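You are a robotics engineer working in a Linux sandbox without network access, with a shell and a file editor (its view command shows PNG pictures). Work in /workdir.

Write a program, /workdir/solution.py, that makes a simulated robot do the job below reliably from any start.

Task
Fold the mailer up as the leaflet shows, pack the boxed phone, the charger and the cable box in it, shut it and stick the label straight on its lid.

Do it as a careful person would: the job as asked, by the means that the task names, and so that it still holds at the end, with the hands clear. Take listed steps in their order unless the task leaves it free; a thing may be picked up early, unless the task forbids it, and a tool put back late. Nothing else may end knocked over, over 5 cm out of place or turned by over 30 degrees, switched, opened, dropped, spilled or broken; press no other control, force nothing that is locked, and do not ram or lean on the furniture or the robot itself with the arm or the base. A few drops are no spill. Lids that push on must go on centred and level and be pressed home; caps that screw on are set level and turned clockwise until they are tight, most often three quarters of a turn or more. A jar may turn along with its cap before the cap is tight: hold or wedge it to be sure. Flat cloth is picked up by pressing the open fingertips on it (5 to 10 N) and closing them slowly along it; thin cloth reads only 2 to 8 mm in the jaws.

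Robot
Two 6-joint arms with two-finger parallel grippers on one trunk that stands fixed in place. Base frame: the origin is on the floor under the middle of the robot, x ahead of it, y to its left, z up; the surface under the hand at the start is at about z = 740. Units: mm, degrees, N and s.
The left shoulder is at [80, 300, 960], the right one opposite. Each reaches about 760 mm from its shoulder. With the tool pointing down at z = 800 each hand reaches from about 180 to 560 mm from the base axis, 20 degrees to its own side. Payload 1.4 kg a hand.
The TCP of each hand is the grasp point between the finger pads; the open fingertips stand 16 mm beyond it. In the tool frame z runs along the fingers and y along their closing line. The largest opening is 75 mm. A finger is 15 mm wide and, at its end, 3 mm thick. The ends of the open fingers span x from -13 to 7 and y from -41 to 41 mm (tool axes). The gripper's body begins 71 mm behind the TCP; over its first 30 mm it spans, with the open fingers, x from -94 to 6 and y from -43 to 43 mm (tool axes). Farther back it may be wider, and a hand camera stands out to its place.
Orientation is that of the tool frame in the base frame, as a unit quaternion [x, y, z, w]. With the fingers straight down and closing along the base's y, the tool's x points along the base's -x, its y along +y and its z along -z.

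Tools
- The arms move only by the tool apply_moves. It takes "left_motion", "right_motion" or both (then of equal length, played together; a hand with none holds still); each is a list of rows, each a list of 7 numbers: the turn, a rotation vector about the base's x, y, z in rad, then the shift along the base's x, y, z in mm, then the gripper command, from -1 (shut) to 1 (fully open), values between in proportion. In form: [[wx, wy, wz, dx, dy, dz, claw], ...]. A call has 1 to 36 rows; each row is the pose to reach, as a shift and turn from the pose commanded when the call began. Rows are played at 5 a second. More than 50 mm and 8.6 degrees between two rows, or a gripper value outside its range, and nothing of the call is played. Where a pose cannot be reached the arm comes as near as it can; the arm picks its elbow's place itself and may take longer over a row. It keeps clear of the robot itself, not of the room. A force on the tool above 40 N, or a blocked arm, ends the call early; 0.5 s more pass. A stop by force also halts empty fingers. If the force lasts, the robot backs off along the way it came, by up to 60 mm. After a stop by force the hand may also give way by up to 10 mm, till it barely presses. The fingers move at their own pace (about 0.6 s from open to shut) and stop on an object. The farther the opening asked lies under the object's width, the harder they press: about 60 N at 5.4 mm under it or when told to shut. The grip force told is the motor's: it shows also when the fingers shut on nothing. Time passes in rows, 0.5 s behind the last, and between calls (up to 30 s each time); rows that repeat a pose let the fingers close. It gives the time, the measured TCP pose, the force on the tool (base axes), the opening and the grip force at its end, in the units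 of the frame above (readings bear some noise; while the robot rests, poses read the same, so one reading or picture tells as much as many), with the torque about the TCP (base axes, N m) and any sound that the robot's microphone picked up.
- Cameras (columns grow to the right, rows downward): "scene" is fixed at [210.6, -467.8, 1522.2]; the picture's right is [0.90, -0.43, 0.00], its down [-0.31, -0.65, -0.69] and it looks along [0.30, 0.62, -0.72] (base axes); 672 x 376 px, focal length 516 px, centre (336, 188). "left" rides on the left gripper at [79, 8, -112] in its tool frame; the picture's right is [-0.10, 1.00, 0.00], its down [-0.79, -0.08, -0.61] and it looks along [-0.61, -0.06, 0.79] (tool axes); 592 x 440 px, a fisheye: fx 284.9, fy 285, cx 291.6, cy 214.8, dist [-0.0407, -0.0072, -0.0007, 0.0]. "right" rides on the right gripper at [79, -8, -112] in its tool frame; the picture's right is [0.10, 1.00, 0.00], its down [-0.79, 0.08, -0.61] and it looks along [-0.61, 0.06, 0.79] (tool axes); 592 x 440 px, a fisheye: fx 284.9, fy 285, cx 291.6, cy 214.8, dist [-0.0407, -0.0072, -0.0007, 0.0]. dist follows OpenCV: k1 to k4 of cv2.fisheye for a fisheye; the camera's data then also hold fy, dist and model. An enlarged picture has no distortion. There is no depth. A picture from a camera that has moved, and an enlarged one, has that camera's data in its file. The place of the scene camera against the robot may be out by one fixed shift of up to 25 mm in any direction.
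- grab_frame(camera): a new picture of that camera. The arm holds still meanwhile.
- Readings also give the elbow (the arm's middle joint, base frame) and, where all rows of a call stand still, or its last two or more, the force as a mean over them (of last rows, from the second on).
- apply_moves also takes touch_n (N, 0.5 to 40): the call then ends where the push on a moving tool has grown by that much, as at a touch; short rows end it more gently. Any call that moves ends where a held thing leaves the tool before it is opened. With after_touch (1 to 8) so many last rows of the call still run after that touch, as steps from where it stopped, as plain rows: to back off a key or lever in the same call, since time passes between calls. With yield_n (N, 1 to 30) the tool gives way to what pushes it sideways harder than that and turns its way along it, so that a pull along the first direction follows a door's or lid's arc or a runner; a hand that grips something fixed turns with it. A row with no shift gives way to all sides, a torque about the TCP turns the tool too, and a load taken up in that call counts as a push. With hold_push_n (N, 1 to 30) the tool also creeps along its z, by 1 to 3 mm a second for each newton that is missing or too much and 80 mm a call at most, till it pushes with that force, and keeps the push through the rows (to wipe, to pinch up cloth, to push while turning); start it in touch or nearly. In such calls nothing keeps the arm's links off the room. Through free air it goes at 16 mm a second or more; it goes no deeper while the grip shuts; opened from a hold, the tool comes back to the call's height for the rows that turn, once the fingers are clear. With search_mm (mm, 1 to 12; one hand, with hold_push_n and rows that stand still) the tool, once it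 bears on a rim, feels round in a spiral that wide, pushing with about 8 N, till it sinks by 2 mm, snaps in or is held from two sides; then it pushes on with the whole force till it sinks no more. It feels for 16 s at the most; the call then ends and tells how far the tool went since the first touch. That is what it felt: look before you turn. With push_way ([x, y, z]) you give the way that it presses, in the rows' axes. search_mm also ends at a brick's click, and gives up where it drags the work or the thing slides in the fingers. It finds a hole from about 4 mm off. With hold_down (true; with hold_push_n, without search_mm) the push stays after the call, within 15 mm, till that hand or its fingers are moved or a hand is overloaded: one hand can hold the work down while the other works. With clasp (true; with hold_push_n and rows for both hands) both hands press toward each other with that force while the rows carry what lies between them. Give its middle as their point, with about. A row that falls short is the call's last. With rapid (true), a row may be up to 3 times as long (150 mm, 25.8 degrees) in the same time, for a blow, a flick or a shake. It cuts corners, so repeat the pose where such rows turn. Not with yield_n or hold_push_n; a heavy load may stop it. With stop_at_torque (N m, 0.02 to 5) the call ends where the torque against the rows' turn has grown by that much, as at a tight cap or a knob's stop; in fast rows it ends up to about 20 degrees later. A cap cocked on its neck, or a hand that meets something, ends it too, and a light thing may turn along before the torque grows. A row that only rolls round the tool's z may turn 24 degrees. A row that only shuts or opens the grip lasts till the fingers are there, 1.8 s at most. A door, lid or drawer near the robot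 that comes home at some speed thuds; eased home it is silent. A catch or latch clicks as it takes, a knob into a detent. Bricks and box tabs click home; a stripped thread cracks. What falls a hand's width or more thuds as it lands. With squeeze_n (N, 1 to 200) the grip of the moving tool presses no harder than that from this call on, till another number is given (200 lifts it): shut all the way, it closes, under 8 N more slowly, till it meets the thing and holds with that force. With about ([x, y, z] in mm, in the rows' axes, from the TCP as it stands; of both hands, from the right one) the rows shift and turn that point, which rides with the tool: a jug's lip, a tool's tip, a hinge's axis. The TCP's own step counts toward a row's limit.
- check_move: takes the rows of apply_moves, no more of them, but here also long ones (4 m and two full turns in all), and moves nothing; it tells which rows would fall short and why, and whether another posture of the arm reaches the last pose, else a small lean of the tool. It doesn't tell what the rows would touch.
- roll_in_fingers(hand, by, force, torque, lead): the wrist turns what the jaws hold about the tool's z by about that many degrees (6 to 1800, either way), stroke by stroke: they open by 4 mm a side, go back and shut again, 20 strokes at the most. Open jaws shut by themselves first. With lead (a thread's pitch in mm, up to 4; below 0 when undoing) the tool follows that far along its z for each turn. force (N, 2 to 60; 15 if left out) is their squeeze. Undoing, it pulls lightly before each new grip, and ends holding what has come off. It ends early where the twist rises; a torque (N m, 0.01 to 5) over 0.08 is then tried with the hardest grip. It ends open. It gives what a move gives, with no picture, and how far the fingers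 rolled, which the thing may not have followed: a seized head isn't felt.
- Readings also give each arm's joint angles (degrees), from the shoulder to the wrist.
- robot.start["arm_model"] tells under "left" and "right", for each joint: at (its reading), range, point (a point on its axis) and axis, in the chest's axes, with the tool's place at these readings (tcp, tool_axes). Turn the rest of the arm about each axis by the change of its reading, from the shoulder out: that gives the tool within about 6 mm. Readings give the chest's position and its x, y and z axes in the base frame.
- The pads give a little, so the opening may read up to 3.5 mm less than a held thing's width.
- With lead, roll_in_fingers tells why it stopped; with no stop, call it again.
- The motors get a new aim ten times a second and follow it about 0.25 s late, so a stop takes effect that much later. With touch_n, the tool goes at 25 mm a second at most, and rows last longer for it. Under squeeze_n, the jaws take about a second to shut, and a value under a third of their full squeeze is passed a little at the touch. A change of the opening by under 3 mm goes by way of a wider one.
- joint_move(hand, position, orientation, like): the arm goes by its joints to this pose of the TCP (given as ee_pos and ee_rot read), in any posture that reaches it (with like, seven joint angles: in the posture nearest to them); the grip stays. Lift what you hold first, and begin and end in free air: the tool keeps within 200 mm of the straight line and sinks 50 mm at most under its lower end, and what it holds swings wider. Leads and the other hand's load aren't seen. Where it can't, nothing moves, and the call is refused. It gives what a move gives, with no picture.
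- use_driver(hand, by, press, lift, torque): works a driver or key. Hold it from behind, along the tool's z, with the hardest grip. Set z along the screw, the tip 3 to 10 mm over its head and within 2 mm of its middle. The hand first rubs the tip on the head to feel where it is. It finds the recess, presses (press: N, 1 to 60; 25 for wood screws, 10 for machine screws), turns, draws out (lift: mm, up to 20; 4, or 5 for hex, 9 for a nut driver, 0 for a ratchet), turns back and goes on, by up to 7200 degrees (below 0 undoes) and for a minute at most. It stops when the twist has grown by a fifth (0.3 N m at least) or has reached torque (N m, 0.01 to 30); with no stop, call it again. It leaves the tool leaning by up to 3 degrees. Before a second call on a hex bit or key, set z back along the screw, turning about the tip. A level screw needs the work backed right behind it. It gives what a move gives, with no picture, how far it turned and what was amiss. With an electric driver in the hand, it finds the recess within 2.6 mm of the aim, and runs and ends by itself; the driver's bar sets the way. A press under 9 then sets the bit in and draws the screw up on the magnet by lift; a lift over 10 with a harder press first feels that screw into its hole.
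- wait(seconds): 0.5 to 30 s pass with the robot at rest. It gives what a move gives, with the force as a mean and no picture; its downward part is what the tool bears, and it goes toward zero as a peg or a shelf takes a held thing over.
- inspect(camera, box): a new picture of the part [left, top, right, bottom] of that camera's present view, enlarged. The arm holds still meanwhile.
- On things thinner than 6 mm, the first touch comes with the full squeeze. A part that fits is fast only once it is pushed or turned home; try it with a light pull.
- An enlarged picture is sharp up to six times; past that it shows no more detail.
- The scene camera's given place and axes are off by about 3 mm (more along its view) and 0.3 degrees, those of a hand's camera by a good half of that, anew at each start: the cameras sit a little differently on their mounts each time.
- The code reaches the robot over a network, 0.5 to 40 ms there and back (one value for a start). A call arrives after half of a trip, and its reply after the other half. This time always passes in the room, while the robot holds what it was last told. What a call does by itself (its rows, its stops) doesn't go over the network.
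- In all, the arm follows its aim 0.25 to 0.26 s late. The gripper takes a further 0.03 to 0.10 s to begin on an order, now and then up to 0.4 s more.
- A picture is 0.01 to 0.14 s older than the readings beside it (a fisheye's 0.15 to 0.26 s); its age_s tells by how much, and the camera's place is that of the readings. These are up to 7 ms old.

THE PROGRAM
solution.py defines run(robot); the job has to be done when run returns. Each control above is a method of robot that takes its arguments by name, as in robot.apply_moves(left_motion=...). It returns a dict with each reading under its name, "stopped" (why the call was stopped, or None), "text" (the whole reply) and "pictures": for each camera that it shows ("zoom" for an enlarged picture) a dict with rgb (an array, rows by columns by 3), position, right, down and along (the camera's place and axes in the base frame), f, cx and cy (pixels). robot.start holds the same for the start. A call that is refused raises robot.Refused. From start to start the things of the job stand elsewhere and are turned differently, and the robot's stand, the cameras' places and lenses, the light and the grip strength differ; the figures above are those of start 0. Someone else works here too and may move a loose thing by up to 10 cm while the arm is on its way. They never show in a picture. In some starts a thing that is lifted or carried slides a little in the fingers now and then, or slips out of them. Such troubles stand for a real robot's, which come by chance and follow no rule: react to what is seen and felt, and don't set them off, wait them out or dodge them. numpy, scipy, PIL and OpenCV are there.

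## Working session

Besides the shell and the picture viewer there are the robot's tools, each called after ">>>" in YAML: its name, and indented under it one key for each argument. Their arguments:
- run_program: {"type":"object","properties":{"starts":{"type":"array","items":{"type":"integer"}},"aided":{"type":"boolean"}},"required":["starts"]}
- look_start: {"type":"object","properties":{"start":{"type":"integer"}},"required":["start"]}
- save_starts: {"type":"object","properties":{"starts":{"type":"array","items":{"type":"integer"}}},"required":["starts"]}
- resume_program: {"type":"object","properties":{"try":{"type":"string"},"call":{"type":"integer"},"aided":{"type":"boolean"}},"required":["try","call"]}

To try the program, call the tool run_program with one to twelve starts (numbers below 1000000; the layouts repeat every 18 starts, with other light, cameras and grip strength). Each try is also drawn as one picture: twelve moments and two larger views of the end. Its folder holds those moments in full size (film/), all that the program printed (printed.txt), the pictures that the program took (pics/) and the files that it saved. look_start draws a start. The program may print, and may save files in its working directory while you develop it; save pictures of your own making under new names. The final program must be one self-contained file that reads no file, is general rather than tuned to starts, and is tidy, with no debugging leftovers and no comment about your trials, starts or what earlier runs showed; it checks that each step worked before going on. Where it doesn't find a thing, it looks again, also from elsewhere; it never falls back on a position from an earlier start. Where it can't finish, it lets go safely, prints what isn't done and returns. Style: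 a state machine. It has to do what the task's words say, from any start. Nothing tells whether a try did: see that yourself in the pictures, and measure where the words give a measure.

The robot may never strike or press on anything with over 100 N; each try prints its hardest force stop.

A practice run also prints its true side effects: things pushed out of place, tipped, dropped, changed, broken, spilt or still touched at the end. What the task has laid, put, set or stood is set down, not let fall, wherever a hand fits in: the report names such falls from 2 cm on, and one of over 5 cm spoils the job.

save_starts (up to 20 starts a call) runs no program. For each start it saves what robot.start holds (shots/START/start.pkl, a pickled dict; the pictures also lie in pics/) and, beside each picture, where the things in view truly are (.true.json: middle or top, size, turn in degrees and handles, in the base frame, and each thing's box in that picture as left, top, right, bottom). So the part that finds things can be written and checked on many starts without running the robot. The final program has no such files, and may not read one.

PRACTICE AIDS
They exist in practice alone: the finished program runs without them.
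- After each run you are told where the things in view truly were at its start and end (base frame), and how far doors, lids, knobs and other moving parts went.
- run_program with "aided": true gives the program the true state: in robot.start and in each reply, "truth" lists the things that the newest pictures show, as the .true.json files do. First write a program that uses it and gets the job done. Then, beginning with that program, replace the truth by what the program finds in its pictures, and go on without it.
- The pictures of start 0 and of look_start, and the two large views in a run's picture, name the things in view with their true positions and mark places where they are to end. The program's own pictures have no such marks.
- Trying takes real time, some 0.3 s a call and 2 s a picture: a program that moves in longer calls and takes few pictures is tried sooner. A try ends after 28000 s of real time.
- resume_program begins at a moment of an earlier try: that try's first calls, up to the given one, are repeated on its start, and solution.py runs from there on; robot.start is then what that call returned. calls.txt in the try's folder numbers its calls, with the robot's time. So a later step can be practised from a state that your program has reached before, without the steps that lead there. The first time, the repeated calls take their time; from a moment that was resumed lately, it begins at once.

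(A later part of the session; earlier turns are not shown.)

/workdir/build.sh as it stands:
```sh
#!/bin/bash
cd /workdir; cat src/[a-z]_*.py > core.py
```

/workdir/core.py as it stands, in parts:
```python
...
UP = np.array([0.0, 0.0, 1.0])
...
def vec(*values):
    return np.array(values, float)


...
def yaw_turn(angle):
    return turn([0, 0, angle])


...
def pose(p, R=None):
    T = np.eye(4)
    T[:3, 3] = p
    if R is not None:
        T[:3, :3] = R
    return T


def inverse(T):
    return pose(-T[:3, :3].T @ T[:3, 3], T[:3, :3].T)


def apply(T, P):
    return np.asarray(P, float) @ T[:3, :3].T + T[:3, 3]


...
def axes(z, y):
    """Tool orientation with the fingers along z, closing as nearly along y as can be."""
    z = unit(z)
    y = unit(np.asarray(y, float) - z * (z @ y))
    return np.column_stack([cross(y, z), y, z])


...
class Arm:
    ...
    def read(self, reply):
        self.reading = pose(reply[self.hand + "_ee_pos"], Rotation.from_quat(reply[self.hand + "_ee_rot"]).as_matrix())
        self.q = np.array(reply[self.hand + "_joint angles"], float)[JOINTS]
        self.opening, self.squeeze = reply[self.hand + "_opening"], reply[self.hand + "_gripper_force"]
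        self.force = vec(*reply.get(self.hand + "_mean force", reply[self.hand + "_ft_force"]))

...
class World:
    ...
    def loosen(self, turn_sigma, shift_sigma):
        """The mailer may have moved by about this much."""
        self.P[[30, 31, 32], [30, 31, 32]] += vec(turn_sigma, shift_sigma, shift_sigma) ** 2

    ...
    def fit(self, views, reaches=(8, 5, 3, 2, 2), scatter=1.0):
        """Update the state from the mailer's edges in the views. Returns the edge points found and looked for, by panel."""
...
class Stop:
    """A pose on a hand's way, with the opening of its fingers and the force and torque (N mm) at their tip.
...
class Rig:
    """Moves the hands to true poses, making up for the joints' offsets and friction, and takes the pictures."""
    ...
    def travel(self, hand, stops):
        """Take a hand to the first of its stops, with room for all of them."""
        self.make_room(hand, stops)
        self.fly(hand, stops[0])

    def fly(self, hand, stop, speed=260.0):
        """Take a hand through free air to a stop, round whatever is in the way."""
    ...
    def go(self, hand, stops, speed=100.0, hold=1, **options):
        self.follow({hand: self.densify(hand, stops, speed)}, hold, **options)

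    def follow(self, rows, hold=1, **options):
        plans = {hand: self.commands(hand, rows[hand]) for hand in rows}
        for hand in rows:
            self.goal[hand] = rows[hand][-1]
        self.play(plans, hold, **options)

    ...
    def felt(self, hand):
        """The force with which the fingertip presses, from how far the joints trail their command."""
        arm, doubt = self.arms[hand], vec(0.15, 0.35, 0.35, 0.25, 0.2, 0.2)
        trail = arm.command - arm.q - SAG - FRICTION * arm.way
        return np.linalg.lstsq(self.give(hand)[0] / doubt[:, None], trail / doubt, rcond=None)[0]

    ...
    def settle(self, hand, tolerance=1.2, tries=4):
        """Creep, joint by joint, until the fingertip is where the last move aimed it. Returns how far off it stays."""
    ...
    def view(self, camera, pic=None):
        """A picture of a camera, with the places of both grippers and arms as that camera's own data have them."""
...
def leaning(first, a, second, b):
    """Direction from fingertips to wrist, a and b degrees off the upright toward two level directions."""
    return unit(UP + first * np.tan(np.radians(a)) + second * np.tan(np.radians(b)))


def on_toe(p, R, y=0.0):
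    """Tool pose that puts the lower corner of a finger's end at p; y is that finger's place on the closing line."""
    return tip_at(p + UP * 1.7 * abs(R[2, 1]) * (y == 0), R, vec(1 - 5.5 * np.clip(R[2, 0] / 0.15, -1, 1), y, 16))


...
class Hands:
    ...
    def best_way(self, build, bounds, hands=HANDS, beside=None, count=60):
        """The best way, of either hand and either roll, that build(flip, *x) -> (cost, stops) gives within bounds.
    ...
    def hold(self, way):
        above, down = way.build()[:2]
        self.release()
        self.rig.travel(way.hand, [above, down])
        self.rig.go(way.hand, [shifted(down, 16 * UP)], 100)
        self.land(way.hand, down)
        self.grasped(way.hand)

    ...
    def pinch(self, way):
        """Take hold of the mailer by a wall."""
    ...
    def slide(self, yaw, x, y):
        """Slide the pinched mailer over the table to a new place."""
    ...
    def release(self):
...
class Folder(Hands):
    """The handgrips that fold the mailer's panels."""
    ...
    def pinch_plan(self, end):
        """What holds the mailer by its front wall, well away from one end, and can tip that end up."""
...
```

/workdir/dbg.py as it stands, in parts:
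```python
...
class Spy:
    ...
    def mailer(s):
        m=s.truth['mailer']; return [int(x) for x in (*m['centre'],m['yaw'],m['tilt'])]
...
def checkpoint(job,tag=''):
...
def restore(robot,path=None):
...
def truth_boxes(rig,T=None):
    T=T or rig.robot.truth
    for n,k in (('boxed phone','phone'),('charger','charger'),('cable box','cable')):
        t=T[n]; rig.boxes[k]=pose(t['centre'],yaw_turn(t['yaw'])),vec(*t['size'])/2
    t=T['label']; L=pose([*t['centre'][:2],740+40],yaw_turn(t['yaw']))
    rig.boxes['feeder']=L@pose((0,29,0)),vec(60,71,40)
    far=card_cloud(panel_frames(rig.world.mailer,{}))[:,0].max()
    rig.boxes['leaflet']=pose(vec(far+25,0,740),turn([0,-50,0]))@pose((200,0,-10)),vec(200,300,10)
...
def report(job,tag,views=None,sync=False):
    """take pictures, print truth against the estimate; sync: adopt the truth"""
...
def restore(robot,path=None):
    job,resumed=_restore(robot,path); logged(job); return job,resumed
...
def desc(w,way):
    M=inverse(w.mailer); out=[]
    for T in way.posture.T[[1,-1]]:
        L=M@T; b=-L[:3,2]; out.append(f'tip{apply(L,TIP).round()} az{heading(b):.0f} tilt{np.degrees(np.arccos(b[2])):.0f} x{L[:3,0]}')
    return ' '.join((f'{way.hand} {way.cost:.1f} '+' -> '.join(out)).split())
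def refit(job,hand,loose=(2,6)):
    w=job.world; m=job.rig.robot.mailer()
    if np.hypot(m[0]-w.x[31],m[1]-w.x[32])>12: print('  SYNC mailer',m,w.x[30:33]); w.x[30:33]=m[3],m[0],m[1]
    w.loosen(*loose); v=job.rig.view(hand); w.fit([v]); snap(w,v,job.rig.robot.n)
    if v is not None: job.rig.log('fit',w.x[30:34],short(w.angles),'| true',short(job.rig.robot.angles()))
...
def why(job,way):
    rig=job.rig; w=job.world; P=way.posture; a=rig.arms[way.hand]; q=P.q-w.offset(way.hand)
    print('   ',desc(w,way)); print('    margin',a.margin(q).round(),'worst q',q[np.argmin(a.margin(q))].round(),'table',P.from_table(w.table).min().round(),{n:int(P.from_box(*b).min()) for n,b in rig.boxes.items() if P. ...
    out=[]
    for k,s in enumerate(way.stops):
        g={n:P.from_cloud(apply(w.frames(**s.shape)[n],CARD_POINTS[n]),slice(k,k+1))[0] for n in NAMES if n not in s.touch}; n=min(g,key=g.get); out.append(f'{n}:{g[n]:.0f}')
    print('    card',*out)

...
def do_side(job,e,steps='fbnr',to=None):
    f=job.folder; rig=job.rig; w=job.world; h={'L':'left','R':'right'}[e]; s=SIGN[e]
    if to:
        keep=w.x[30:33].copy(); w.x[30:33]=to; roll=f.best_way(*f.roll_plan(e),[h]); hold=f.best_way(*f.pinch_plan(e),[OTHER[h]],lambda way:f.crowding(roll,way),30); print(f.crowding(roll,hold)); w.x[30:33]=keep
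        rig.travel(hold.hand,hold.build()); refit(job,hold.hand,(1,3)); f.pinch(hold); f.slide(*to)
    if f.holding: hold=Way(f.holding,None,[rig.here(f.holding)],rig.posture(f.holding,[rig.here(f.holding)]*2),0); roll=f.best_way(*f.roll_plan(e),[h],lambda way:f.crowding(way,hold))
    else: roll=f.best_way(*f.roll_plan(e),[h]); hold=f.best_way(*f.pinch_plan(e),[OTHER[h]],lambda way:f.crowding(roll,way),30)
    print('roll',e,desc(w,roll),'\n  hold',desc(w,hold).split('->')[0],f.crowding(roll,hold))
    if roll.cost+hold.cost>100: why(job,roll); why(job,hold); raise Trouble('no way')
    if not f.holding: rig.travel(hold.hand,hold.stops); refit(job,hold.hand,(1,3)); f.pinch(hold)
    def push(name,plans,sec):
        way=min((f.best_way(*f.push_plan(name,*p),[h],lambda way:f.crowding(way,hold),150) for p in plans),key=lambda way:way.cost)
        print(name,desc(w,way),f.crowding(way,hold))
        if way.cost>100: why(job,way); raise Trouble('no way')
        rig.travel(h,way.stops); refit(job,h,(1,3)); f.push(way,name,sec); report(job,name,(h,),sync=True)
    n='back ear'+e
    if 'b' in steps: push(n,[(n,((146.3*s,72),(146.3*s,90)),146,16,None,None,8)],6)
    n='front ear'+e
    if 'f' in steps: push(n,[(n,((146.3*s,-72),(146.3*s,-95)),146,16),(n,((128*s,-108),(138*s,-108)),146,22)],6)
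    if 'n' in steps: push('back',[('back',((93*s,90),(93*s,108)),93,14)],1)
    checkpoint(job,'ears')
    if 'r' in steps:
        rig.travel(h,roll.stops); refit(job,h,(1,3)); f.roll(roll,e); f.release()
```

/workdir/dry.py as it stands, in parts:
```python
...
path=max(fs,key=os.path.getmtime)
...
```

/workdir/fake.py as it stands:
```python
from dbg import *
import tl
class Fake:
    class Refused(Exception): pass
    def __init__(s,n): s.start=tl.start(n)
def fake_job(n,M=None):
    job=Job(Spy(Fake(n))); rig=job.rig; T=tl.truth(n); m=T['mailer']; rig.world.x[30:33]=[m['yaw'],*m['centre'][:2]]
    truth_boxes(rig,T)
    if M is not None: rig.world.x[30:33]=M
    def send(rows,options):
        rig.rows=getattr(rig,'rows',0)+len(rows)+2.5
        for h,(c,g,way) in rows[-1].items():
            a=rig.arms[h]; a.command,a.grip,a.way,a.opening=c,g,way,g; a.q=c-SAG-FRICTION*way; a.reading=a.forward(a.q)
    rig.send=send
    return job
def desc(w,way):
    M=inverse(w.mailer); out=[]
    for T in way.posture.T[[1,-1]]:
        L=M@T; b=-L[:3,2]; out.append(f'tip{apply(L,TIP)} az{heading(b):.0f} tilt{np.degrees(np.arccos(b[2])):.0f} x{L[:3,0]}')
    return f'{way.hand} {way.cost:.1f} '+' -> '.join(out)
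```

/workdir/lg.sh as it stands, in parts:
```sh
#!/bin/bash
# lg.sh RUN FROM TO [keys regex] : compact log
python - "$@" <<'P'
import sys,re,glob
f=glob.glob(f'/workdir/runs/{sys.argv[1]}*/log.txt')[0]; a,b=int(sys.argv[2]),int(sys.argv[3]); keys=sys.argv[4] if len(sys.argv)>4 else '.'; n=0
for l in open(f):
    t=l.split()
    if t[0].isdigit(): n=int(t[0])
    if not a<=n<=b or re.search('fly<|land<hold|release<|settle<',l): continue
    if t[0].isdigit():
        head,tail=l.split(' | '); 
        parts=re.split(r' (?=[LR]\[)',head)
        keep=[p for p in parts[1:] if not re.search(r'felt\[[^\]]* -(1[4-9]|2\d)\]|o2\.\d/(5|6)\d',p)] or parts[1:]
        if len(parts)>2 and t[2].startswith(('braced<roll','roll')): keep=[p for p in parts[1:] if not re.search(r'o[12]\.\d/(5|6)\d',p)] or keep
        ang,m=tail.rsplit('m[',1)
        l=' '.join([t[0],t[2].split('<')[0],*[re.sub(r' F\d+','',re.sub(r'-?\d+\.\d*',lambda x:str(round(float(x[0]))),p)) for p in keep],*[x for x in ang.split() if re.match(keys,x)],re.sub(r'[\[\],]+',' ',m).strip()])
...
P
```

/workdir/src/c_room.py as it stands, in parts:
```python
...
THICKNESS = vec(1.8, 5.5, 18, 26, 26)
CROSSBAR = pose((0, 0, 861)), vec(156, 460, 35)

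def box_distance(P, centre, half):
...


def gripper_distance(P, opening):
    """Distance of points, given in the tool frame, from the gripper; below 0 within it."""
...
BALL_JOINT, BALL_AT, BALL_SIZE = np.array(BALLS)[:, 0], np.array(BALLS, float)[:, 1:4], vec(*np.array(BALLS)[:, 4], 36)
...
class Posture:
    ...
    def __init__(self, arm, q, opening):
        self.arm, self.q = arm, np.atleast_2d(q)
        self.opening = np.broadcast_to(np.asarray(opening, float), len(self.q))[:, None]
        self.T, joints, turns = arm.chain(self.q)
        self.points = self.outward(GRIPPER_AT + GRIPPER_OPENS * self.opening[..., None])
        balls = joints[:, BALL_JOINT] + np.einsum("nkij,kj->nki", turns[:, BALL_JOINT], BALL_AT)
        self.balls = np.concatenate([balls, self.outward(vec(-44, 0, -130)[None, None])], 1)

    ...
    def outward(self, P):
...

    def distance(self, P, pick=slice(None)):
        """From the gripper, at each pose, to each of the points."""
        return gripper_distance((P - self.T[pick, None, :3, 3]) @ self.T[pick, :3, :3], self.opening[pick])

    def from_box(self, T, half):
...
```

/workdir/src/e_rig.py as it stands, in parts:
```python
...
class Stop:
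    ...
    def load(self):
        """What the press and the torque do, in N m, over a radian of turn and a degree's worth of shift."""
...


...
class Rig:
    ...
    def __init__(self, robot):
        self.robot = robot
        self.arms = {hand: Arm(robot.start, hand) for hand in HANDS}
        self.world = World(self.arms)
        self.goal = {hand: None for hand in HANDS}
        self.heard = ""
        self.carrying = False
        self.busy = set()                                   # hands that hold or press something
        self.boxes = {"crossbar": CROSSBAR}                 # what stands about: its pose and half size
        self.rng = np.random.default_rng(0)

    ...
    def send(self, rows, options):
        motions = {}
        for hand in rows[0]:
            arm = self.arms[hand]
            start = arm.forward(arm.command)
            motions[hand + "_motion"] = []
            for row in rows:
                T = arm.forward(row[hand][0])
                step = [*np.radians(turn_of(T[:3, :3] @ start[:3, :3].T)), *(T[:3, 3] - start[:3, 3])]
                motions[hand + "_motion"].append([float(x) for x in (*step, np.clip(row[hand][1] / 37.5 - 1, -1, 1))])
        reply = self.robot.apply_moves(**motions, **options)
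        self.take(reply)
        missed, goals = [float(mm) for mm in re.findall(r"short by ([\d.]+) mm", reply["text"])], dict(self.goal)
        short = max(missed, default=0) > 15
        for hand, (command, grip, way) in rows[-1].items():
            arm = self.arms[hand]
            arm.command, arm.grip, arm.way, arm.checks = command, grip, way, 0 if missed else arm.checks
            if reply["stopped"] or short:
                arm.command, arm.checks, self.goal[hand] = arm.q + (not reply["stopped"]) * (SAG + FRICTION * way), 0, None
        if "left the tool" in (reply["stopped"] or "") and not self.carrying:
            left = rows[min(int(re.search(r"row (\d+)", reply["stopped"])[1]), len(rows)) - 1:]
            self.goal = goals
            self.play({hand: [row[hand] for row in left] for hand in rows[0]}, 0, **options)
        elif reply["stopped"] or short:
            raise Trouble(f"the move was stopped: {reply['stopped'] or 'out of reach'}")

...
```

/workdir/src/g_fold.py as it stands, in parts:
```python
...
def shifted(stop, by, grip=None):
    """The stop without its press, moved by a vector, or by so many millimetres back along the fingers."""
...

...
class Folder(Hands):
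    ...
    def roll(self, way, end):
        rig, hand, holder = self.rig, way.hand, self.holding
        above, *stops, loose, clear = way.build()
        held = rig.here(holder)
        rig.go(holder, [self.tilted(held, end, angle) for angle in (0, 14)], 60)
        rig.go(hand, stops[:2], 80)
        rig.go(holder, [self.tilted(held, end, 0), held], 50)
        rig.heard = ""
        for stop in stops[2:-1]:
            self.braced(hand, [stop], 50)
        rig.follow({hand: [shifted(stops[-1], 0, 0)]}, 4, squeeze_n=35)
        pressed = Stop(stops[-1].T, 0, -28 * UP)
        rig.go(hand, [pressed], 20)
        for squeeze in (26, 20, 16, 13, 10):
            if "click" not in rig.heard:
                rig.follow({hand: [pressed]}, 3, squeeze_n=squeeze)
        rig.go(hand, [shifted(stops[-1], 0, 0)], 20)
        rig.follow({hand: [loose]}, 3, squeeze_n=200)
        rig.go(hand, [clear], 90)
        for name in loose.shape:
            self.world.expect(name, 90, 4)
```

>>> resume_program:
  try: "069_start10"
  call: 223
  aided: true

```text
start 10: the program ran to its end; ended at 497 s after 33 calls; force stops 0; side effects: none; picture: runs/072_start10/film.png
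truly, at the start (base frame, mm): mailer middle [359.0, -2.0, 741.0], turned -91.0 degrees; boxed phone middle [293.0, 288.0, 750.0], turned -84.0 degrees; mailer inside top [363.0, -2.0, 743.0], turned -91.0 degrees; charger middle [450.0, 286.0, 753.0], turned 91.0 degrees; cable box middle [505.0, 185.0, 749.0], turned 11.0 degrees; label middle [465.0, -295.0, 815.0], turned -103.0 degrees; mailer right outer wall middle [357.0, -128.0, 741.0], turned to -0.0 degrees (shut 90.0, open 0.0); mailer left inner wall middle [363.0, 190.0, 741.0], turned to 0.0 degrees (shut 90.0, open 0.0); mailer right front ear middle [272.0, -118.0, 741.0], turned to -0.0 degrees (shut 90.0, open 0.0); mailer right wall top middle [357.0, -160.0, 741.0], turned to 0.0 degrees (shut 90.0, open 0.0); mailer left wall top middle [362.0, 157.0, 741.0], turned to 0.0 degrees (shut 90.0, open 0.0); mailer front wall middle [273.0, 0.0, 741.0], turned to 0.0 degrees (shut 90.0, open 0.0); mailer right inner wall middle [356.0, -193.0, 741.0], turned to 0.0 degrees (shut 90.0, open 0.0); mailer left outer wall middle [362.0, 124.0, 741.0], turned to -0.0 degrees (shut 90.0, open 0.0); mailer left front ear middle [276.0, 118.0, 741.0], turned to -0.0 degrees (shut 90.0, open 0.0); mailer right back ear middle [443.0, -121.0, 741.0], turned to 0.0 degrees (shut 90.0, open 0.0)
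truly, at the end (base frame, mm): mailer middle [367.0, 94.0, 741.0], turned -88.0 degrees; boxed phone middle [293.0, 288.0, 750.0], turned -84.0 degrees; mailer inside top [371.0, 94.0, 743.0], turned -88.0 degrees; charger middle [450.0, 286.0, 753.0], turned 91.0 degrees; cable box middle [505.0, 185.0, 749.0], turned 11.0 degrees; label middle [465.0, -295.0, 815.0], turned -103.0 degrees; mailer right wall top middle [370.0, 1.0, 802.0], turned to 69.5 degrees (shut 90.0, open 0.0); mailer right front ear middle [336.0, 0.0, 771.0], turned to 89.5 degrees (shut 90.0, open 0.0); mailer right inner wall middle [370.0, 5.0, 774.0], turned to 109.1 degrees (shut 90.0, open 0.0); mailer left wall top middle [364.0, 187.0, 801.0], turned to 82.8 degrees (shut 90.0, open 0.0); mailer right outer wall middle [370.0, -2.0, 771.0], turned to 89.8 degrees (shut 90.0, open 0.0); mailer left front ear middle [331.0, 186.0, 771.0], turned to 89.5 degrees (shut 90.0, open 0.0); mailer left inner wall middle [365.0, 183.0, 772.0], turned to 96.5 degrees (shut 90.0, open 0.0); mailer right back ear middle [404.0, 2.0, 772.0], turned to 89.5 degrees (shut 90.0, open 0.0); mailer left outer wall middle [364.0, 190.0, 771.0], turned to 89.5 degrees (shut 90.0, open 0.0); mailer right lid wing middle [453.0, -10.0, 853.0], turned to -0.8 degrees (shut 90.0, open 0.0)
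truly, parts that move: mailer right outer wall turns from 90 (shut) to 0 (open) degrees: -0 at the start, -0 to 90.4 on the way, 89.8 at the end; mailer left inner wall turns from 90 (shut) to 0 (open) degrees: 0 at the start, 0 to 96.5 on the way, 96.5 at the end; mailer right front ear turns from 90 (shut) to 0 (open) degrees: -0 at the start, -0 to 90.1 on the way, 89.5 at the end; mailer right wall top turns from 90 (shut) to 0 (open) degrees: 0 at the start, 0 to 94.9 on the way, 69.5 at the end; mailer left wall top turns from 90 (shut) to 0 (open) degrees: 0 at the start, 0 to 82.8 on the way, 82.8 at the end; mailer front wall turns from 90 (shut) to 0 (open) degrees: 0 at the start, 0 to 87.2 on the way, 87.1 at the end; mailer right inner wall turns from 90 (shut) to 0 (open) degrees: 0 at the start, 0 to 110.4 on the way, 109.1 at the end; mailer left outer wall turns from 90 (shut) to 0 (open) degrees: -0 at the start, -0 to 89.5 on the way, 89.5 at the end
roll R right 0.8 tip[228. -22. 32.] az-20 tilt48 x[ 0. -0.9 -0.4] -> tip[ 93. -29. 91.] az-90 tilt6 x[ 0. -1. -0.1] 
  hold left 0.0 tip[-39. -55. 31.] az-175 tilt32 x[-0.8 0. -0.5]  0.23722646127052194
== CK ears call 224 t=449 cpu=2
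STOPPED 241 stopped in row 2 (right hand): the held thing left the tool; the commanded pose is now the measured one
roll #255 true: topR=70 feR=90 topL=83 innerR=109 outerR=90 feL=90 innerL=96 beR=90 outerL=90 front=87 [367, 94, 741, -88, 0] L[-78.6 -59.9  91.1] R[ 92.9 -30.5  91.2]

== CK right call 256 t=497 cpu=2
```

```bash
cd /workdir && ./lg.sh 072 240 290 'outerR|topR|innerR' | tail -16 | cut -c1-150
```

```text
240 braced R[82 -22 18] e[-4 0 2] felt[1 0 -2] o40/0 innerR=51 outerR=89 topR=95 367  94 -89  0
242 braced R[92 -20 17] e[3 2 0] felt[0 0 -1] o22/0 innerR=92 outerR=89 topR=75 368  94 -88  0
242 braced R[92 -20 17] e[3 2 0] felt[0 0 -1] o22/0 innerR=92 outerR=89 topR=75 368  94 -88  0
243 roll R[95 -19 18] e[2 3 -3] felt[0 -1 1] o9/41 innerR=110 outerR=90 topR=70 368  94 -88  0
244 roll R[98 -22 12] e[4 0 -9] felt[0 0 -24] o8/41 innerR=110 outerR=90 topR=70 368  94 -88  0
245 roll R[98 -22 12] e[4 0 -9] felt[0 0 -24] o8/41 innerR=110 outerR=90 topR=70 368  94 -88  0
246 roll R[98 -22 12] e[4 0 -9] felt[0 0 -24] o8/41 innerR=110 outerR=90 topR=70 368  94 -88  0
247 roll R[98 -22 12] e[4 0 -9] felt[0 0 -24] o8/41 innerR=110 outerR=90 topR=70 368  94 -88  0
248 roll R[98 -22 12] e[4 0 -9] felt[0 0 -24] o8/41 innerR=110 outerR=90 topR=70 368  94 -88  0
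249 roll R[98 -22 12] e[4 0 -9] felt[0 0 -24] o8/41 innerR=110 outerR=90 topR=70 368  94 -88  0
250 roll R[96 -19 18] e[3 2 -3] felt[0 -1 2] o8/41 innerR=110 outerR=90 topR=70 368  94 -88  0
251 roll R[93 -20 24] e[0 2 3] felt[0 0 -2] o36/0 innerR=109 outerR=90 topR=70 368  94 -88  0
252 roll R[93 -30 91] e[0 -1 0] felt[0 0 0] o36/0 topR=70 innerR=109 outerR=90 368  94 -88  0
```

```bash
cd /workdir
grep -E "^(243|244) " runs/072_start10/log.txt | grep -o "R\[.*o[0-9.]*/[0-9]*"; grep -E "^(171|172|173|174) " runs/068_start10/log.txt | grep -o "o[0-9.]*/[0-9]*" | paste -s; grep -E "^(24[2-9]) " runs/07[01]_start10/log.txt | grep -o " o[89]\.[0-9]*/[0-9]*" | paste -s
python - <<'E'
s=open('src/g_fold.py').read()
a=s.index("        rig.follow({hand: [shifted(stops[-1], 0, 0)]}, 4, squeeze_n=35)"); b=s.index("        rig.go(hand, [shifted(stops[-1], 0, 0)], 20)")
s=s[:a]+'''        rig.follow({hand: [shifted(stops[-1], 0, 0)]}, 3)
        rig.go(hand, [Stop(stops[-1].T, 0, -28 * UP)], 20)
        for grip in (6.6, 7.2, 7.7, 8.2):
            if "click" not in rig.heard:
                rig.follow({hand: [Stop(stops[-1].T, g, -28 * UP) for g in (0, 0, grip)]}, 3)
'''+s[b:]
open('src/g_fold.py','w').write(s)
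E
./build.sh; sed -i "s/    checkpoint(job,'ears')/    if 'f' in steps: checkpoint(job,'ears')/" dbg.py
```

```text
R[95. -19. 17.9] e[2. 2.6 -3.1] felt[0 -1 1] F8 o8.6/41
R[97.5 -21.9 12.2] e[4.5 -0.3 -8.8] felt[0 0 -24] F22 o8.4/41
o9.0/14	o2.4/59	o9.2/16	o2.4/59	o9.2/16	o2.4/58	o9.4/12	o2.2/59
 o8.6/29	 o8.6/29	 o8.6/29	 o8.6/29	 o8.6/29	 o8.6/29	 o8.6/33	 o9.0/11
```

>>> resume_program:
  try: "069_start10"
  call: 223
  aided: true

```text
start 10: the program ran to its end; ended at 495 s after 30 calls; force stops 0; side effects: none; picture: runs/073_start10/film.png
truly, at the start (base frame, mm): mailer middle [359.0, -2.0, 741.0], turned -91.0 degrees; boxed phone middle [293.0, 288.0, 750.0], turned -84.0 degrees; mailer inside top [363.0, -2.0, 743.0], turned -91.0 degrees; charger middle [450.0, 286.0, 753.0], turned 91.0 degrees; cable box middle [505.0, 185.0, 749.0], turned 11.0 degrees; label middle [465.0, -295.0, 815.0], turned -103.0 degrees; mailer right outer wall middle [357.0, -128.0, 741.0], turned to -0.0 degrees (shut 90.0, open 0.0); mailer left inner wall middle [363.0, 190.0, 741.0], turned to 0.0 degrees (shut 90.0, open 0.0); mailer right front ear middle [272.0, -118.0, 741.0], turned to -0.0 degrees (shut 90.0, open 0.0); mailer right wall top middle [357.0, -160.0, 741.0], turned to 0.0 degrees (shut 90.0, open 0.0); mailer left wall top middle [362.0, 157.0, 741.0], turned to 0.0 degrees (shut 90.0, open 0.0); mailer front wall middle [273.0, 0.0, 741.0], turned to 0.0 degrees (shut 90.0, open 0.0); mailer right inner wall middle [356.0, -193.0, 741.0], turned to 0.0 degrees (shut 90.0, open 0.0); mailer left outer wall middle [362.0, 124.0, 741.0], turned to -0.0 degrees (shut 90.0, open 0.0); mailer left front ear middle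 [276.0, 118.0, 741.0], turned to -0.0 degrees (shut 90.0, open 0.0); mailer right back ear middle [443.0, -121.0, 741.0], turned to 0.0 degrees (shut 90.0, open 0.0)
truly, at the end (base frame, mm): mailer middle [367.0, 94.0, 741.0], turned -88.0 degrees; boxed phone middle [293.0, 288.0, 750.0], turned -84.0 degrees; mailer inside top [371.0, 94.0, 743.0], turned -88.0 degrees; charger middle [450.0, 286.0, 753.0], turned 91.0 degrees; cable box middle [505.0, 185.0, 749.0], turned 11.0 degrees; label middle [465.0, -295.0, 815.0], turned -103.0 degrees; mailer right wall top middle [370.0, 1.0, 801.0], turned to 80.2 degrees (shut 90.0, open 0.0); mailer right front ear middle [336.0, 0.0, 771.0], turned to 89.5 degrees (shut 90.0, open 0.0); mailer left wall top middle [364.0, 187.0, 801.0], turned to 82.8 degrees (shut 90.0, open 0.0); mailer right inner wall middle [370.0, 4.0, 773.0], turned to 99.0 degrees (shut 90.0, open 0.0); mailer right outer wall middle [370.0, -3.0, 771.0], turned to 89.6 degrees (shut 90.0, open 0.0); mailer left front ear middle [331.0, 186.0, 771.0], turned to 89.5 degrees (shut 90.0, open 0.0); mailer left inner wall middle [364.0, 183.0, 772.0], turned to 96.5 degrees (shut 90.0, open 0.0); mailer right back ear middle [404.0, 2.0, 772.0], turned to 89.5 degrees (shut 90.0, open 0.0); mailer left outer wall middle [364.0, 190.0, 771.0], turned to 89.5 degrees (shut 90.0, open 0.0); mailer right lid wing middle [454.0, -10.0, 853.0], turned to -0.8 degrees (shut 90.0, open 0.0)
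truly, parts that move: mailer right outer wall turns from 90 (shut) to 0 (open) degrees: -0 at the start, -0 to 90.4 on the way, 89.6 at the end; mailer left inner wall turns from 90 (shut) to 0 (open) degrees: 0 at the start, 0 to 96.5 on the way, 96.5 at the end; mailer right front ear turns from 90 (shut) to 0 (open) degrees: -0 at the start, -0 to 90.1 on the way, 89.5 at the end; mailer right wall top turns from 90 (shut) to 0 (open) degrees: 0 at the start, 0 to 94.5 on the way, 80.2 at the end; mailer left wall top turns from 90 (shut) to 0 (open) degrees: 0 at the start, 0 to 82.8 on the way, 82.8 at the end; mailer front wall turns from 90 (shut) to 0 (open) degrees: 0 at the start, 0 to 87.1 on the way, 87 at the end; mailer right inner wall turns from 90 (shut) to 0 (open) degrees: 0 at the start, 0 to 111.3 on the way, 99 at the end; mailer left outer wall turns from 90 (shut) to 0 (open) degrees: -0 at the start, -0 to 89.5 on the way, 89.5 at the end
roll R right 0.8 tip[228. -22. 32.] az-20 tilt48 x[ 0. -0.9 -0.4] -> tip[ 93. -29. 91.] az-90 tilt6 x[ 0. -1. -0.1] 
  hold left 0.0 tip[-39. -55. 31.] az-175 tilt32 x[-0.8 0. -0.5]  0.23722646127052194
STOPPED 240 stopped in row 2 (right hand): the held thing left the tool; the commanded pose is now the measured one
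TEXT 246 ['heard: click, click']
roll #252 true: topR=80 feR=90 topL=83 innerR=99 outerR=90 feL=90 innerL=96 outerL=90 beR=90 front=87 [367, 94, 741, -88, 0] L[-77.8 -58.6  91.5] R[ 93.8 -30.8  90.9]
heard: click, click
== CK right call 253 t=495 cpu=3
```

```bash
cd /workdir && ./lg.sh 073 240 290 'outerR|topR|innerR' | tail -16 | cut -c1-150;  grep -E "^(24[2-9]) " runs/073_start10/log.txt | grep -o " o[789]\.[0-9]*/[0-9]*" | paste -s
```

```text
241 braced R[92 -20 16] e[2 1 -1] felt[0 0 0] o22/1 innerR=92 outerR=89 topR=75 367  94 -88  0
241 braced R[92 -20 16] e[2 1 -1] felt[0 0 0] o22/1 innerR=92 outerR=89 topR=75 367  94 -88  0
242 roll R[96 -20 17] e[3 2 -4] felt[0 -1 2] o8/59 outerR=90 innerR=111 topR=69 368  94 -88  0
243 roll R[96 -20 12] e[3 1 -9] felt[-1 0 -24] o8/59 outerR=90 innerR=111 topR=69 368  94 -88  0
244 roll R[96 -20 12] e[3 1 -9] felt[-1 0 -24] o9/21 outerR=90 innerR=111 topR=70 368  94 -88  0
245 roll R[96 -20 12] e[3 1 -9] felt[0 0 -24] o9/16 outerR=90 innerR=106 topR=74 368  94 -88  0
246 roll R[96 -21 8] e[3 1 -13] felt[0 0 -23] o9/16 outerR=90 innerR=100 topR=81 368  94 -88  0
247 roll R[96 -19 13] e[3 2 -8] felt[0 -1 4] o8/58 outerR=90 innerR=100 topR=81 368  94 -88  0
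248 roll R[94 -22 21 ] e[1 -1 0 ] felt[0 0 0] o36/0 innerR=99 outerR=90 topR=80 368  94 -88  0
249 roll R[94 -30 90] e[0 0 0] felt[0 0 0] o36/0 topR=80 innerR=99 outerR=90 368  94 -88  0
 o8.4/59	 o8.4/59	 o8.8/21	 o9.0/16	 o9.0/16	 o8.4/58
```

```bash
cd /workdir
python - <<'E'
s=open('src/g_fold.py').read()
a=s.index("        for grip in (6.6, 7.2, 7.7, 8.2):"); b=s.index("        rig.go(hand, [shifted(stops[-1], 0, 0)], 20)")
s=s[:a]+'''        for grip in rig.arms[hand].opening - vec(1.2, 0.7, 0.4, 0.1):
            home = "click" in rig.heard
            rig.follow({hand: [Stop(stops[-1].T, g, -28 * UP) for g in (0, 0, grip)]}, 3)
            if home:
                break
'''+s[b:]
open('src/g_fold.py','w').write(s)

s=open('src/c_room.py').read()
s=s.replace('''        balls = joints[:, BALL_JOINT]''','''        if arm.load:
            self.points = np.concatenate([self.points, self.outward(apply(arm.load[0], CORNERS * arm.load[1])[None])], 1)
        balls = joints[:, BALL_JOINT]''')
s=s.replace('''        return gripper_distance((P - self.T[pick, None, :3, 3]) @ self.T[pick, :3, :3], self.opening[pick])
''','''        P = (P - self.T[pick, None, :3, 3]) @ self.T[pick, :3, :3]
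        gaps = gripper_distance(P, self.opening[pick])
        if self.arm.load:
            T, half = self.arm.load
            return np.minimum(gaps, box_distance((P - T[:3, 3]) @ T[:3, :3], 0, half))
        return gaps
''')
s=s.replace('''CROSSBAR = pose''','''CORNERS = vec(*itertools.product((-1, 1), (-1, 0, 1), (-1, 1)))
CROSSBAR = pose''')
open('src/c_room.py','w').write(s)
s=open('src/e_rig.py').read()
s=s.replace("        self.carrying = False\n","").replace("and not self.carrying:","and not any(self.arms[hand].load for hand in rows[0]):")
open('src/e_rig.py','w').write(s)
E
sed -n 1,40p src/b_arm.py | grep -n "self\.\|def " | head -30; cat src/z_job.py; python - <<'E'
import json,glob,numpy as np
for s in range(18):
    T={}
    for f in glob.glob(f'/workdir/shots/{s}/**/*.true.json',recursive=True):
        t=json.load(open(f)); t=t['things'] if isinstance(t,dict) else t
        T.update({x['name']:x for x in t})
    if s==0: print({k:v for k,v in T['mailer inside'].items() if k!='box'})
    print(s,*[f"{n[:5]}({T[n]['centre'][0]:.0f},{T[n]['centre'][1]:.0f},{T[n]['yaw']:.0f})" if n in T else '-' for n in('mailer','boxed phone','charger','cable box','label')])
E
```

```text
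12:def about(axis, degrees):
27:    def __init__(self, start, hand):
29:        self.hand = hand
30:        self.low, self.high = np.array(model["range"], float)[JOINTS].T
38:        self.foot, self.signs, self.upright = points[0], (np.sign(directions[0][2]), np.sign(directions[4][0])), tool[:3, :3].round()
39:        self.links = np.diff(points[:4] + [wrist], axis=0) * (1, 0, 1)
40:        self.wrist = (wrist - tool[:3, 3]) @ self.upright


class Job:
    def __init__(self, robot):
        self.rig = Rig(robot)
        self.world = self.rig.world
        self.folder = Folder(self.rig)
{'name': 'mailer inside', 'top': [322.0, 60.0, 743.0], 'size': [148.0, 88.0], 'yaw': -88.0}
0 maile(318,59,-88) boxed(319,342,-90) charg(631,272,29) cable(474,275,-125) label(472,-153,-117)
1 maile(510,-60,84) boxed(361,300,-83) charg(532,231,-24) cable(327,186,89) label(448,-365,-105)
2 maile(395,84,-125) boxed(358,349,-47) charg(566,339,157) cable(664,366,148) label(375,-202,-67)
3 maile(318,62,-132) boxed(343,277,-75) charg(567,153,17) cable(552,239,54) label(305,-404,-71)
4 maile(271,-47,-96) boxed(274,269,97) charg(521,208,-2) cable(400,229,46) label(356,-353,-58)
5 maile(356,-121,-56) boxed(360,223,-17) charg(453,218,-36) cable(599,233,107) label(353,-408,-115)
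6 maile(362,18,-87) boxed(376,323,114) charg(692,336,-168) cable(553,329,-134) label(394,-283,-109)
7 maile(420,78,-104) boxed(340,339,-106) charg(632,227,16) cable(687,337,-115) label(510,-187,-118)
8 maile(422,51,-93) boxed(392,347,111) charg(522,318,-114) cable(656,274,95) label(496,-229,-87)
9 maile(514,127,69) boxed(287,347,-106) charg(438,386,-54) cable(720,365,127) label(255,-258,-81)
10 maile(359,-2,-91) boxed(293,288,-84) charg(450,286,91) cable(505,185,11) label(465,-295,-103)
11 maile(536,123,110) boxed(400,369,-60) charg(293,243,167) cable(574,380,-15) label(493,-227,-73)
12 maile(263,167,-84) boxed(473,369,-78) charg(415,500,158) cable(643,395,166) label(227,-164,-118)
13 maile(465,-72,-123) boxed(519,200,71) charg(650,252,180) cable(656,158,38) label(449,-421,-102)
14 maile(352,-63,14) boxed(299,326,-86) charg(501,255,-21) cable(525,396,-116) label(224,-308,-119)
15 maile(368,-25,-97) boxed(305,248,85) charg(595,156,7) cable(524,247,107) label(393,-336,-78)
16 maile(467,133,-100) boxed(614,490,-148) charg(382,364,-105) cable(728,330,109) label(566,-164,-86)
17 maile(272,4,-114) boxed(386,289,-13) charg(600,199,106) cable(498,134,142) label(430,-373,-97)
```

```bash
cd /workdir && sed -i 's/^        self.hand = hand$/        self.hand = hand\n        self.load = None                                    # what the hand carries: its pose in the tool frame, its half size/' src/b_arm.py && cat > src/h_pack.py <<'E'

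# ---------------------------------------------------------------- packing

# The goods in the order of packing: their size, and where their foot is to stand in the mailer, long side along u.
GOODS = {"phone": ((56, 130, 20), (0, 4, 1.5)), "cable box": ((34, 80, 18), (25, 4, 21.5)), "charger": ((40, 48, 26), (-44, 4, 21.5))}


class Packer(Hands):
    """The handgrips that put the goods into the mailer."""

    def packing_way(self, name):
        size, foot = GOODS[name]

        def build(flip, lean, about):
            G = self.rig.boxes[name][0]
            P = self.world.mailer @ pose(vec(*foot) + UP * size[2] / 2, yaw_turn(90 if about > 0 else -90))
            R = axes(-leaning(vec(0, 1, 0), lean, UP, 0), (flip, 0, 0))
            L = on_toe(vec(0, -6 * np.tan(np.radians(lean)), 4 - size[2] / 2), R)
            wide, loose = min(size[0] + 30, 75), size[0] + 9
            take, put = Stop(G @ L, wide, touch=(name,)), Stop(P @ L, size[0], touch=("base", *GOODS))
            return (lean / 20) ** 2, [shifted(take, 60 * UP), take, shifted(take, 85 * UP, size[0]), shifted(put, 70 * UP), put,
                                      shifted(put, 0, loose), shifted(put, 70 * UP, loose)]
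        return self.best_way(build, [(-50, 50), (-1, 1)], count=40)

    def take(self, way, name):
        rig, hand, arm = self.rig, way.hand, self.rig.arms[way.hand]
        above, take, lifted = way.build()[:3]
        rig.go(hand, [shifted(take, 8 * UP)], 110)
        rig.go(hand, [take], 40)
        rig.follow({hand: [shifted(take, 0, 0)]}, 5, squeeze_n=40)
        G, half = rig.boxes.pop(name)
        arm.load = inverse(take.T) @ G, half
        rig.go(hand, [shifted(lifted, 0, 0)], 110)

    def put(self, way, name):
        rig, hand, arm = self.rig, way.hand, self.rig.arms[way.hand]
        put, loose, clear = way.build()[4:]
        rig.go(hand, [shifted(put, 45 * UP, 0)], 80)
        rig.settle(hand, 1.5, 2)
        rig.go(hand, [shifted(put, 6 * UP, 0)], 70)
        rig.go(hand, [shifted(put, -2 * UP, 0)], 15)
        rig.boxes[name], arm.load = (put.T @ arm.load[0], arm.load[1]), None
        rig.follow({hand: [shifted(loose, -2 * UP)]}, 3, squeeze_n=200)
        rig.go(hand, [clear], 110)
E
cat > src/z_job.py <<'E'


class Job:
    def __init__(self, robot):
        self.rig = Rig(robot)
        self.world = self.rig.world
        self.folder = Folder(self.rig)
        self.packer = Packer(self.rig)
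E
./build.sh
sed -i "s/('cable box','cable'))/('cable box','cable box'))/" dbg.py
cat > solution.py <<'E'
import sys; sys.path.insert(0,'/workdir')
from dbg import *
def run(robot):
    job,resumed=restore(robot); rig=job.rig; w=rig.world; f=job.folder; p=job.packer; robot=rig.robot
    rig.boxes['cable box']=rig.boxes.pop('cable')
    for n in GOODS:
        way=p.packing_way(n); print(n,desc(w,way))
        if way.cost>100: why(job,way); return
        rig.travel(way.hand,way.stops); p.take(way,n); print('  weight',rig.felt(way.hand),rig.arms[way.hand].opening)
        rig.fly(way.hand,shifted(way.build()[3],0,0)); refit(job,way.hand,(1,3)); p.put(way,n)
    report(job,'packed',('scene','left'),sync=True)
    checkpoint(job,'packed')
E
python dry.py 073_start10 253 | cut -c1-170
```

```text
phone left 0.1 tip[-196. -68. 4.] az-85 tilt0 x[ 0.1 -1. -0. ] -> tip[ 0. 4. 76.] az-180 tilt0 x[-1. -0. -0.]
  weight [0. 0. 0.] 0.0Traceback (most recent call last):
  File "/workdir/dry.py", line 27, in <module>
    import runpy; runpy.run_path('solution.py')['run'](None); print('dry ok',time.process_time())
                  ~~~~~~~~~~~~~~~~~~~~~~~~~~~~~~~~~~~~^^^^^^
  File "solution.py", line 10, in run
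    rig.fly(way.hand,shifted(way.build()[3],0,0)); refit(job,way.hand,(1,3)); p.put(way,n)
                             ~~~~~~~~~^^
  File "/workdir/core.py", line 1219, in <lambda>
    way = Way(hand, lambda: build(flip, *x)[1], stops, posture, own + rated)
                            ~~~~~^^^^^^^^^^
  File "/workdir/core.py", line 1600, in build
    G = self.rig.boxes[name][0]
        ~~~~~~~~~~~~~~^^^^^^
KeyError: 'phone'
```

```bash
cd /workdir && sed -i 's/G, half = rig.boxes.pop(name)/G, half = rig.boxes[name]/' src/h_pack.py && ./build.sh && python dry.py 073_start10 253 | cut -c1-170
```

```text
phone left 0.1 tip[-196. -68. 4.] az-85 tilt0 x[ 0.1 -1. -0. ] -> tip[ 0. 4. 76.] az-180 tilt0 x[-1. -0. -0.]
  weight [0. 0. 0.] 0.0
cable box left 127.8 tip[-95. 141. 5.] az10 tilt11 x[-1. -0.2 0.2] -> tip[18. 4. 97.] az0 tilt11 x[-1. -0. 0.2]
    left 127.8 tip[-95. 141. 5.] az10 tilt11 x[-1. -0.2 0.2] -> tip[18. 4. 97.] az0 tilt11 x[-1. -0. 0.2]
    margin [13. 22.  8. 19. 31. 31. 19.] worst q [ 21.  61.  45.  80. 100. -54.] table 21.0 {'phone': 3, 'cable box': 16}
    card lid:-11 flap:-3 flap:-15 lid:48 topR:9 topR:9 lid:44
dry ok 1.793812108
```

```bash
cd /workdir && python - <<'E'
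s=open('solution.py').read()
s=s.replace("    for n in GOODS:","""    hold=f.best_way(*f.pinch_plan('R'),['left'],None,30); rig.travel(hold.hand,hold.stops); refit(job,hold.hand,(1,3)); f.pinch(hold); f.slide(-90,380,-10); f.release()
    for n in GOODS:""")
open('solution.py','w').write(s)
s=open('dbg.py').read()
s=s.replace("    if np.hypot(m[0]-w.x[31],m[1]-w.x[32])>12:","    if 'mailer' in job.rig.robot.fresh and not getattr(job,'dry',0) and np.hypot(m[0]-w.x[31],m[1]-w.x[32])>12:")
s=s.replace("    w=job.world; m=job.rig.robot.mailer()\n","    w=job.world; v=job.rig.view(hand); m=job.rig.robot.mailer()\n").replace("    w.loosen(*loose); v=job.rig.view(hand); w.fit([v])","    w.loosen(*loose); w.fit([v])")
open('dbg.py','w').write(s)
s=open('dry.py').read()
s=s.replace("rig=job.rig\n","rig=job.rig; job.dry=1\n",1)
open('dry.py','w').write(s)
E
python dry.py 073_start10 253 | cut -c1-170
```

```text
phone left 0.1 tip[-298. -86. 4.] az-84 tilt1 x[ 0.1 -1. -0. ] -> tip[ 1. 4. 76.] az-180 tilt1 x[-1. -0. -0.]
  weight [0. 0. 0.] 0.0
cable box left 3.7 tip[-186. 127. 7.] az-169 tilt35 x[-0.8 -0.2 -0.6] -> tip[34. 4. 99.] az-180 tilt35 x[-0.8 -0. -0.6]
  weight [0. 0. 0.] 0.0
charger left 0.0 tip[-296. 70. 4.] az-89 tilt0 x[ 0. -1. -0.] -> tip[-44. 4. 96.] az180 tilt0 x[-1. -0. -0.]
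  weight [0. 0. 0.] 0.0
packed
dry ok 3.096927251
```

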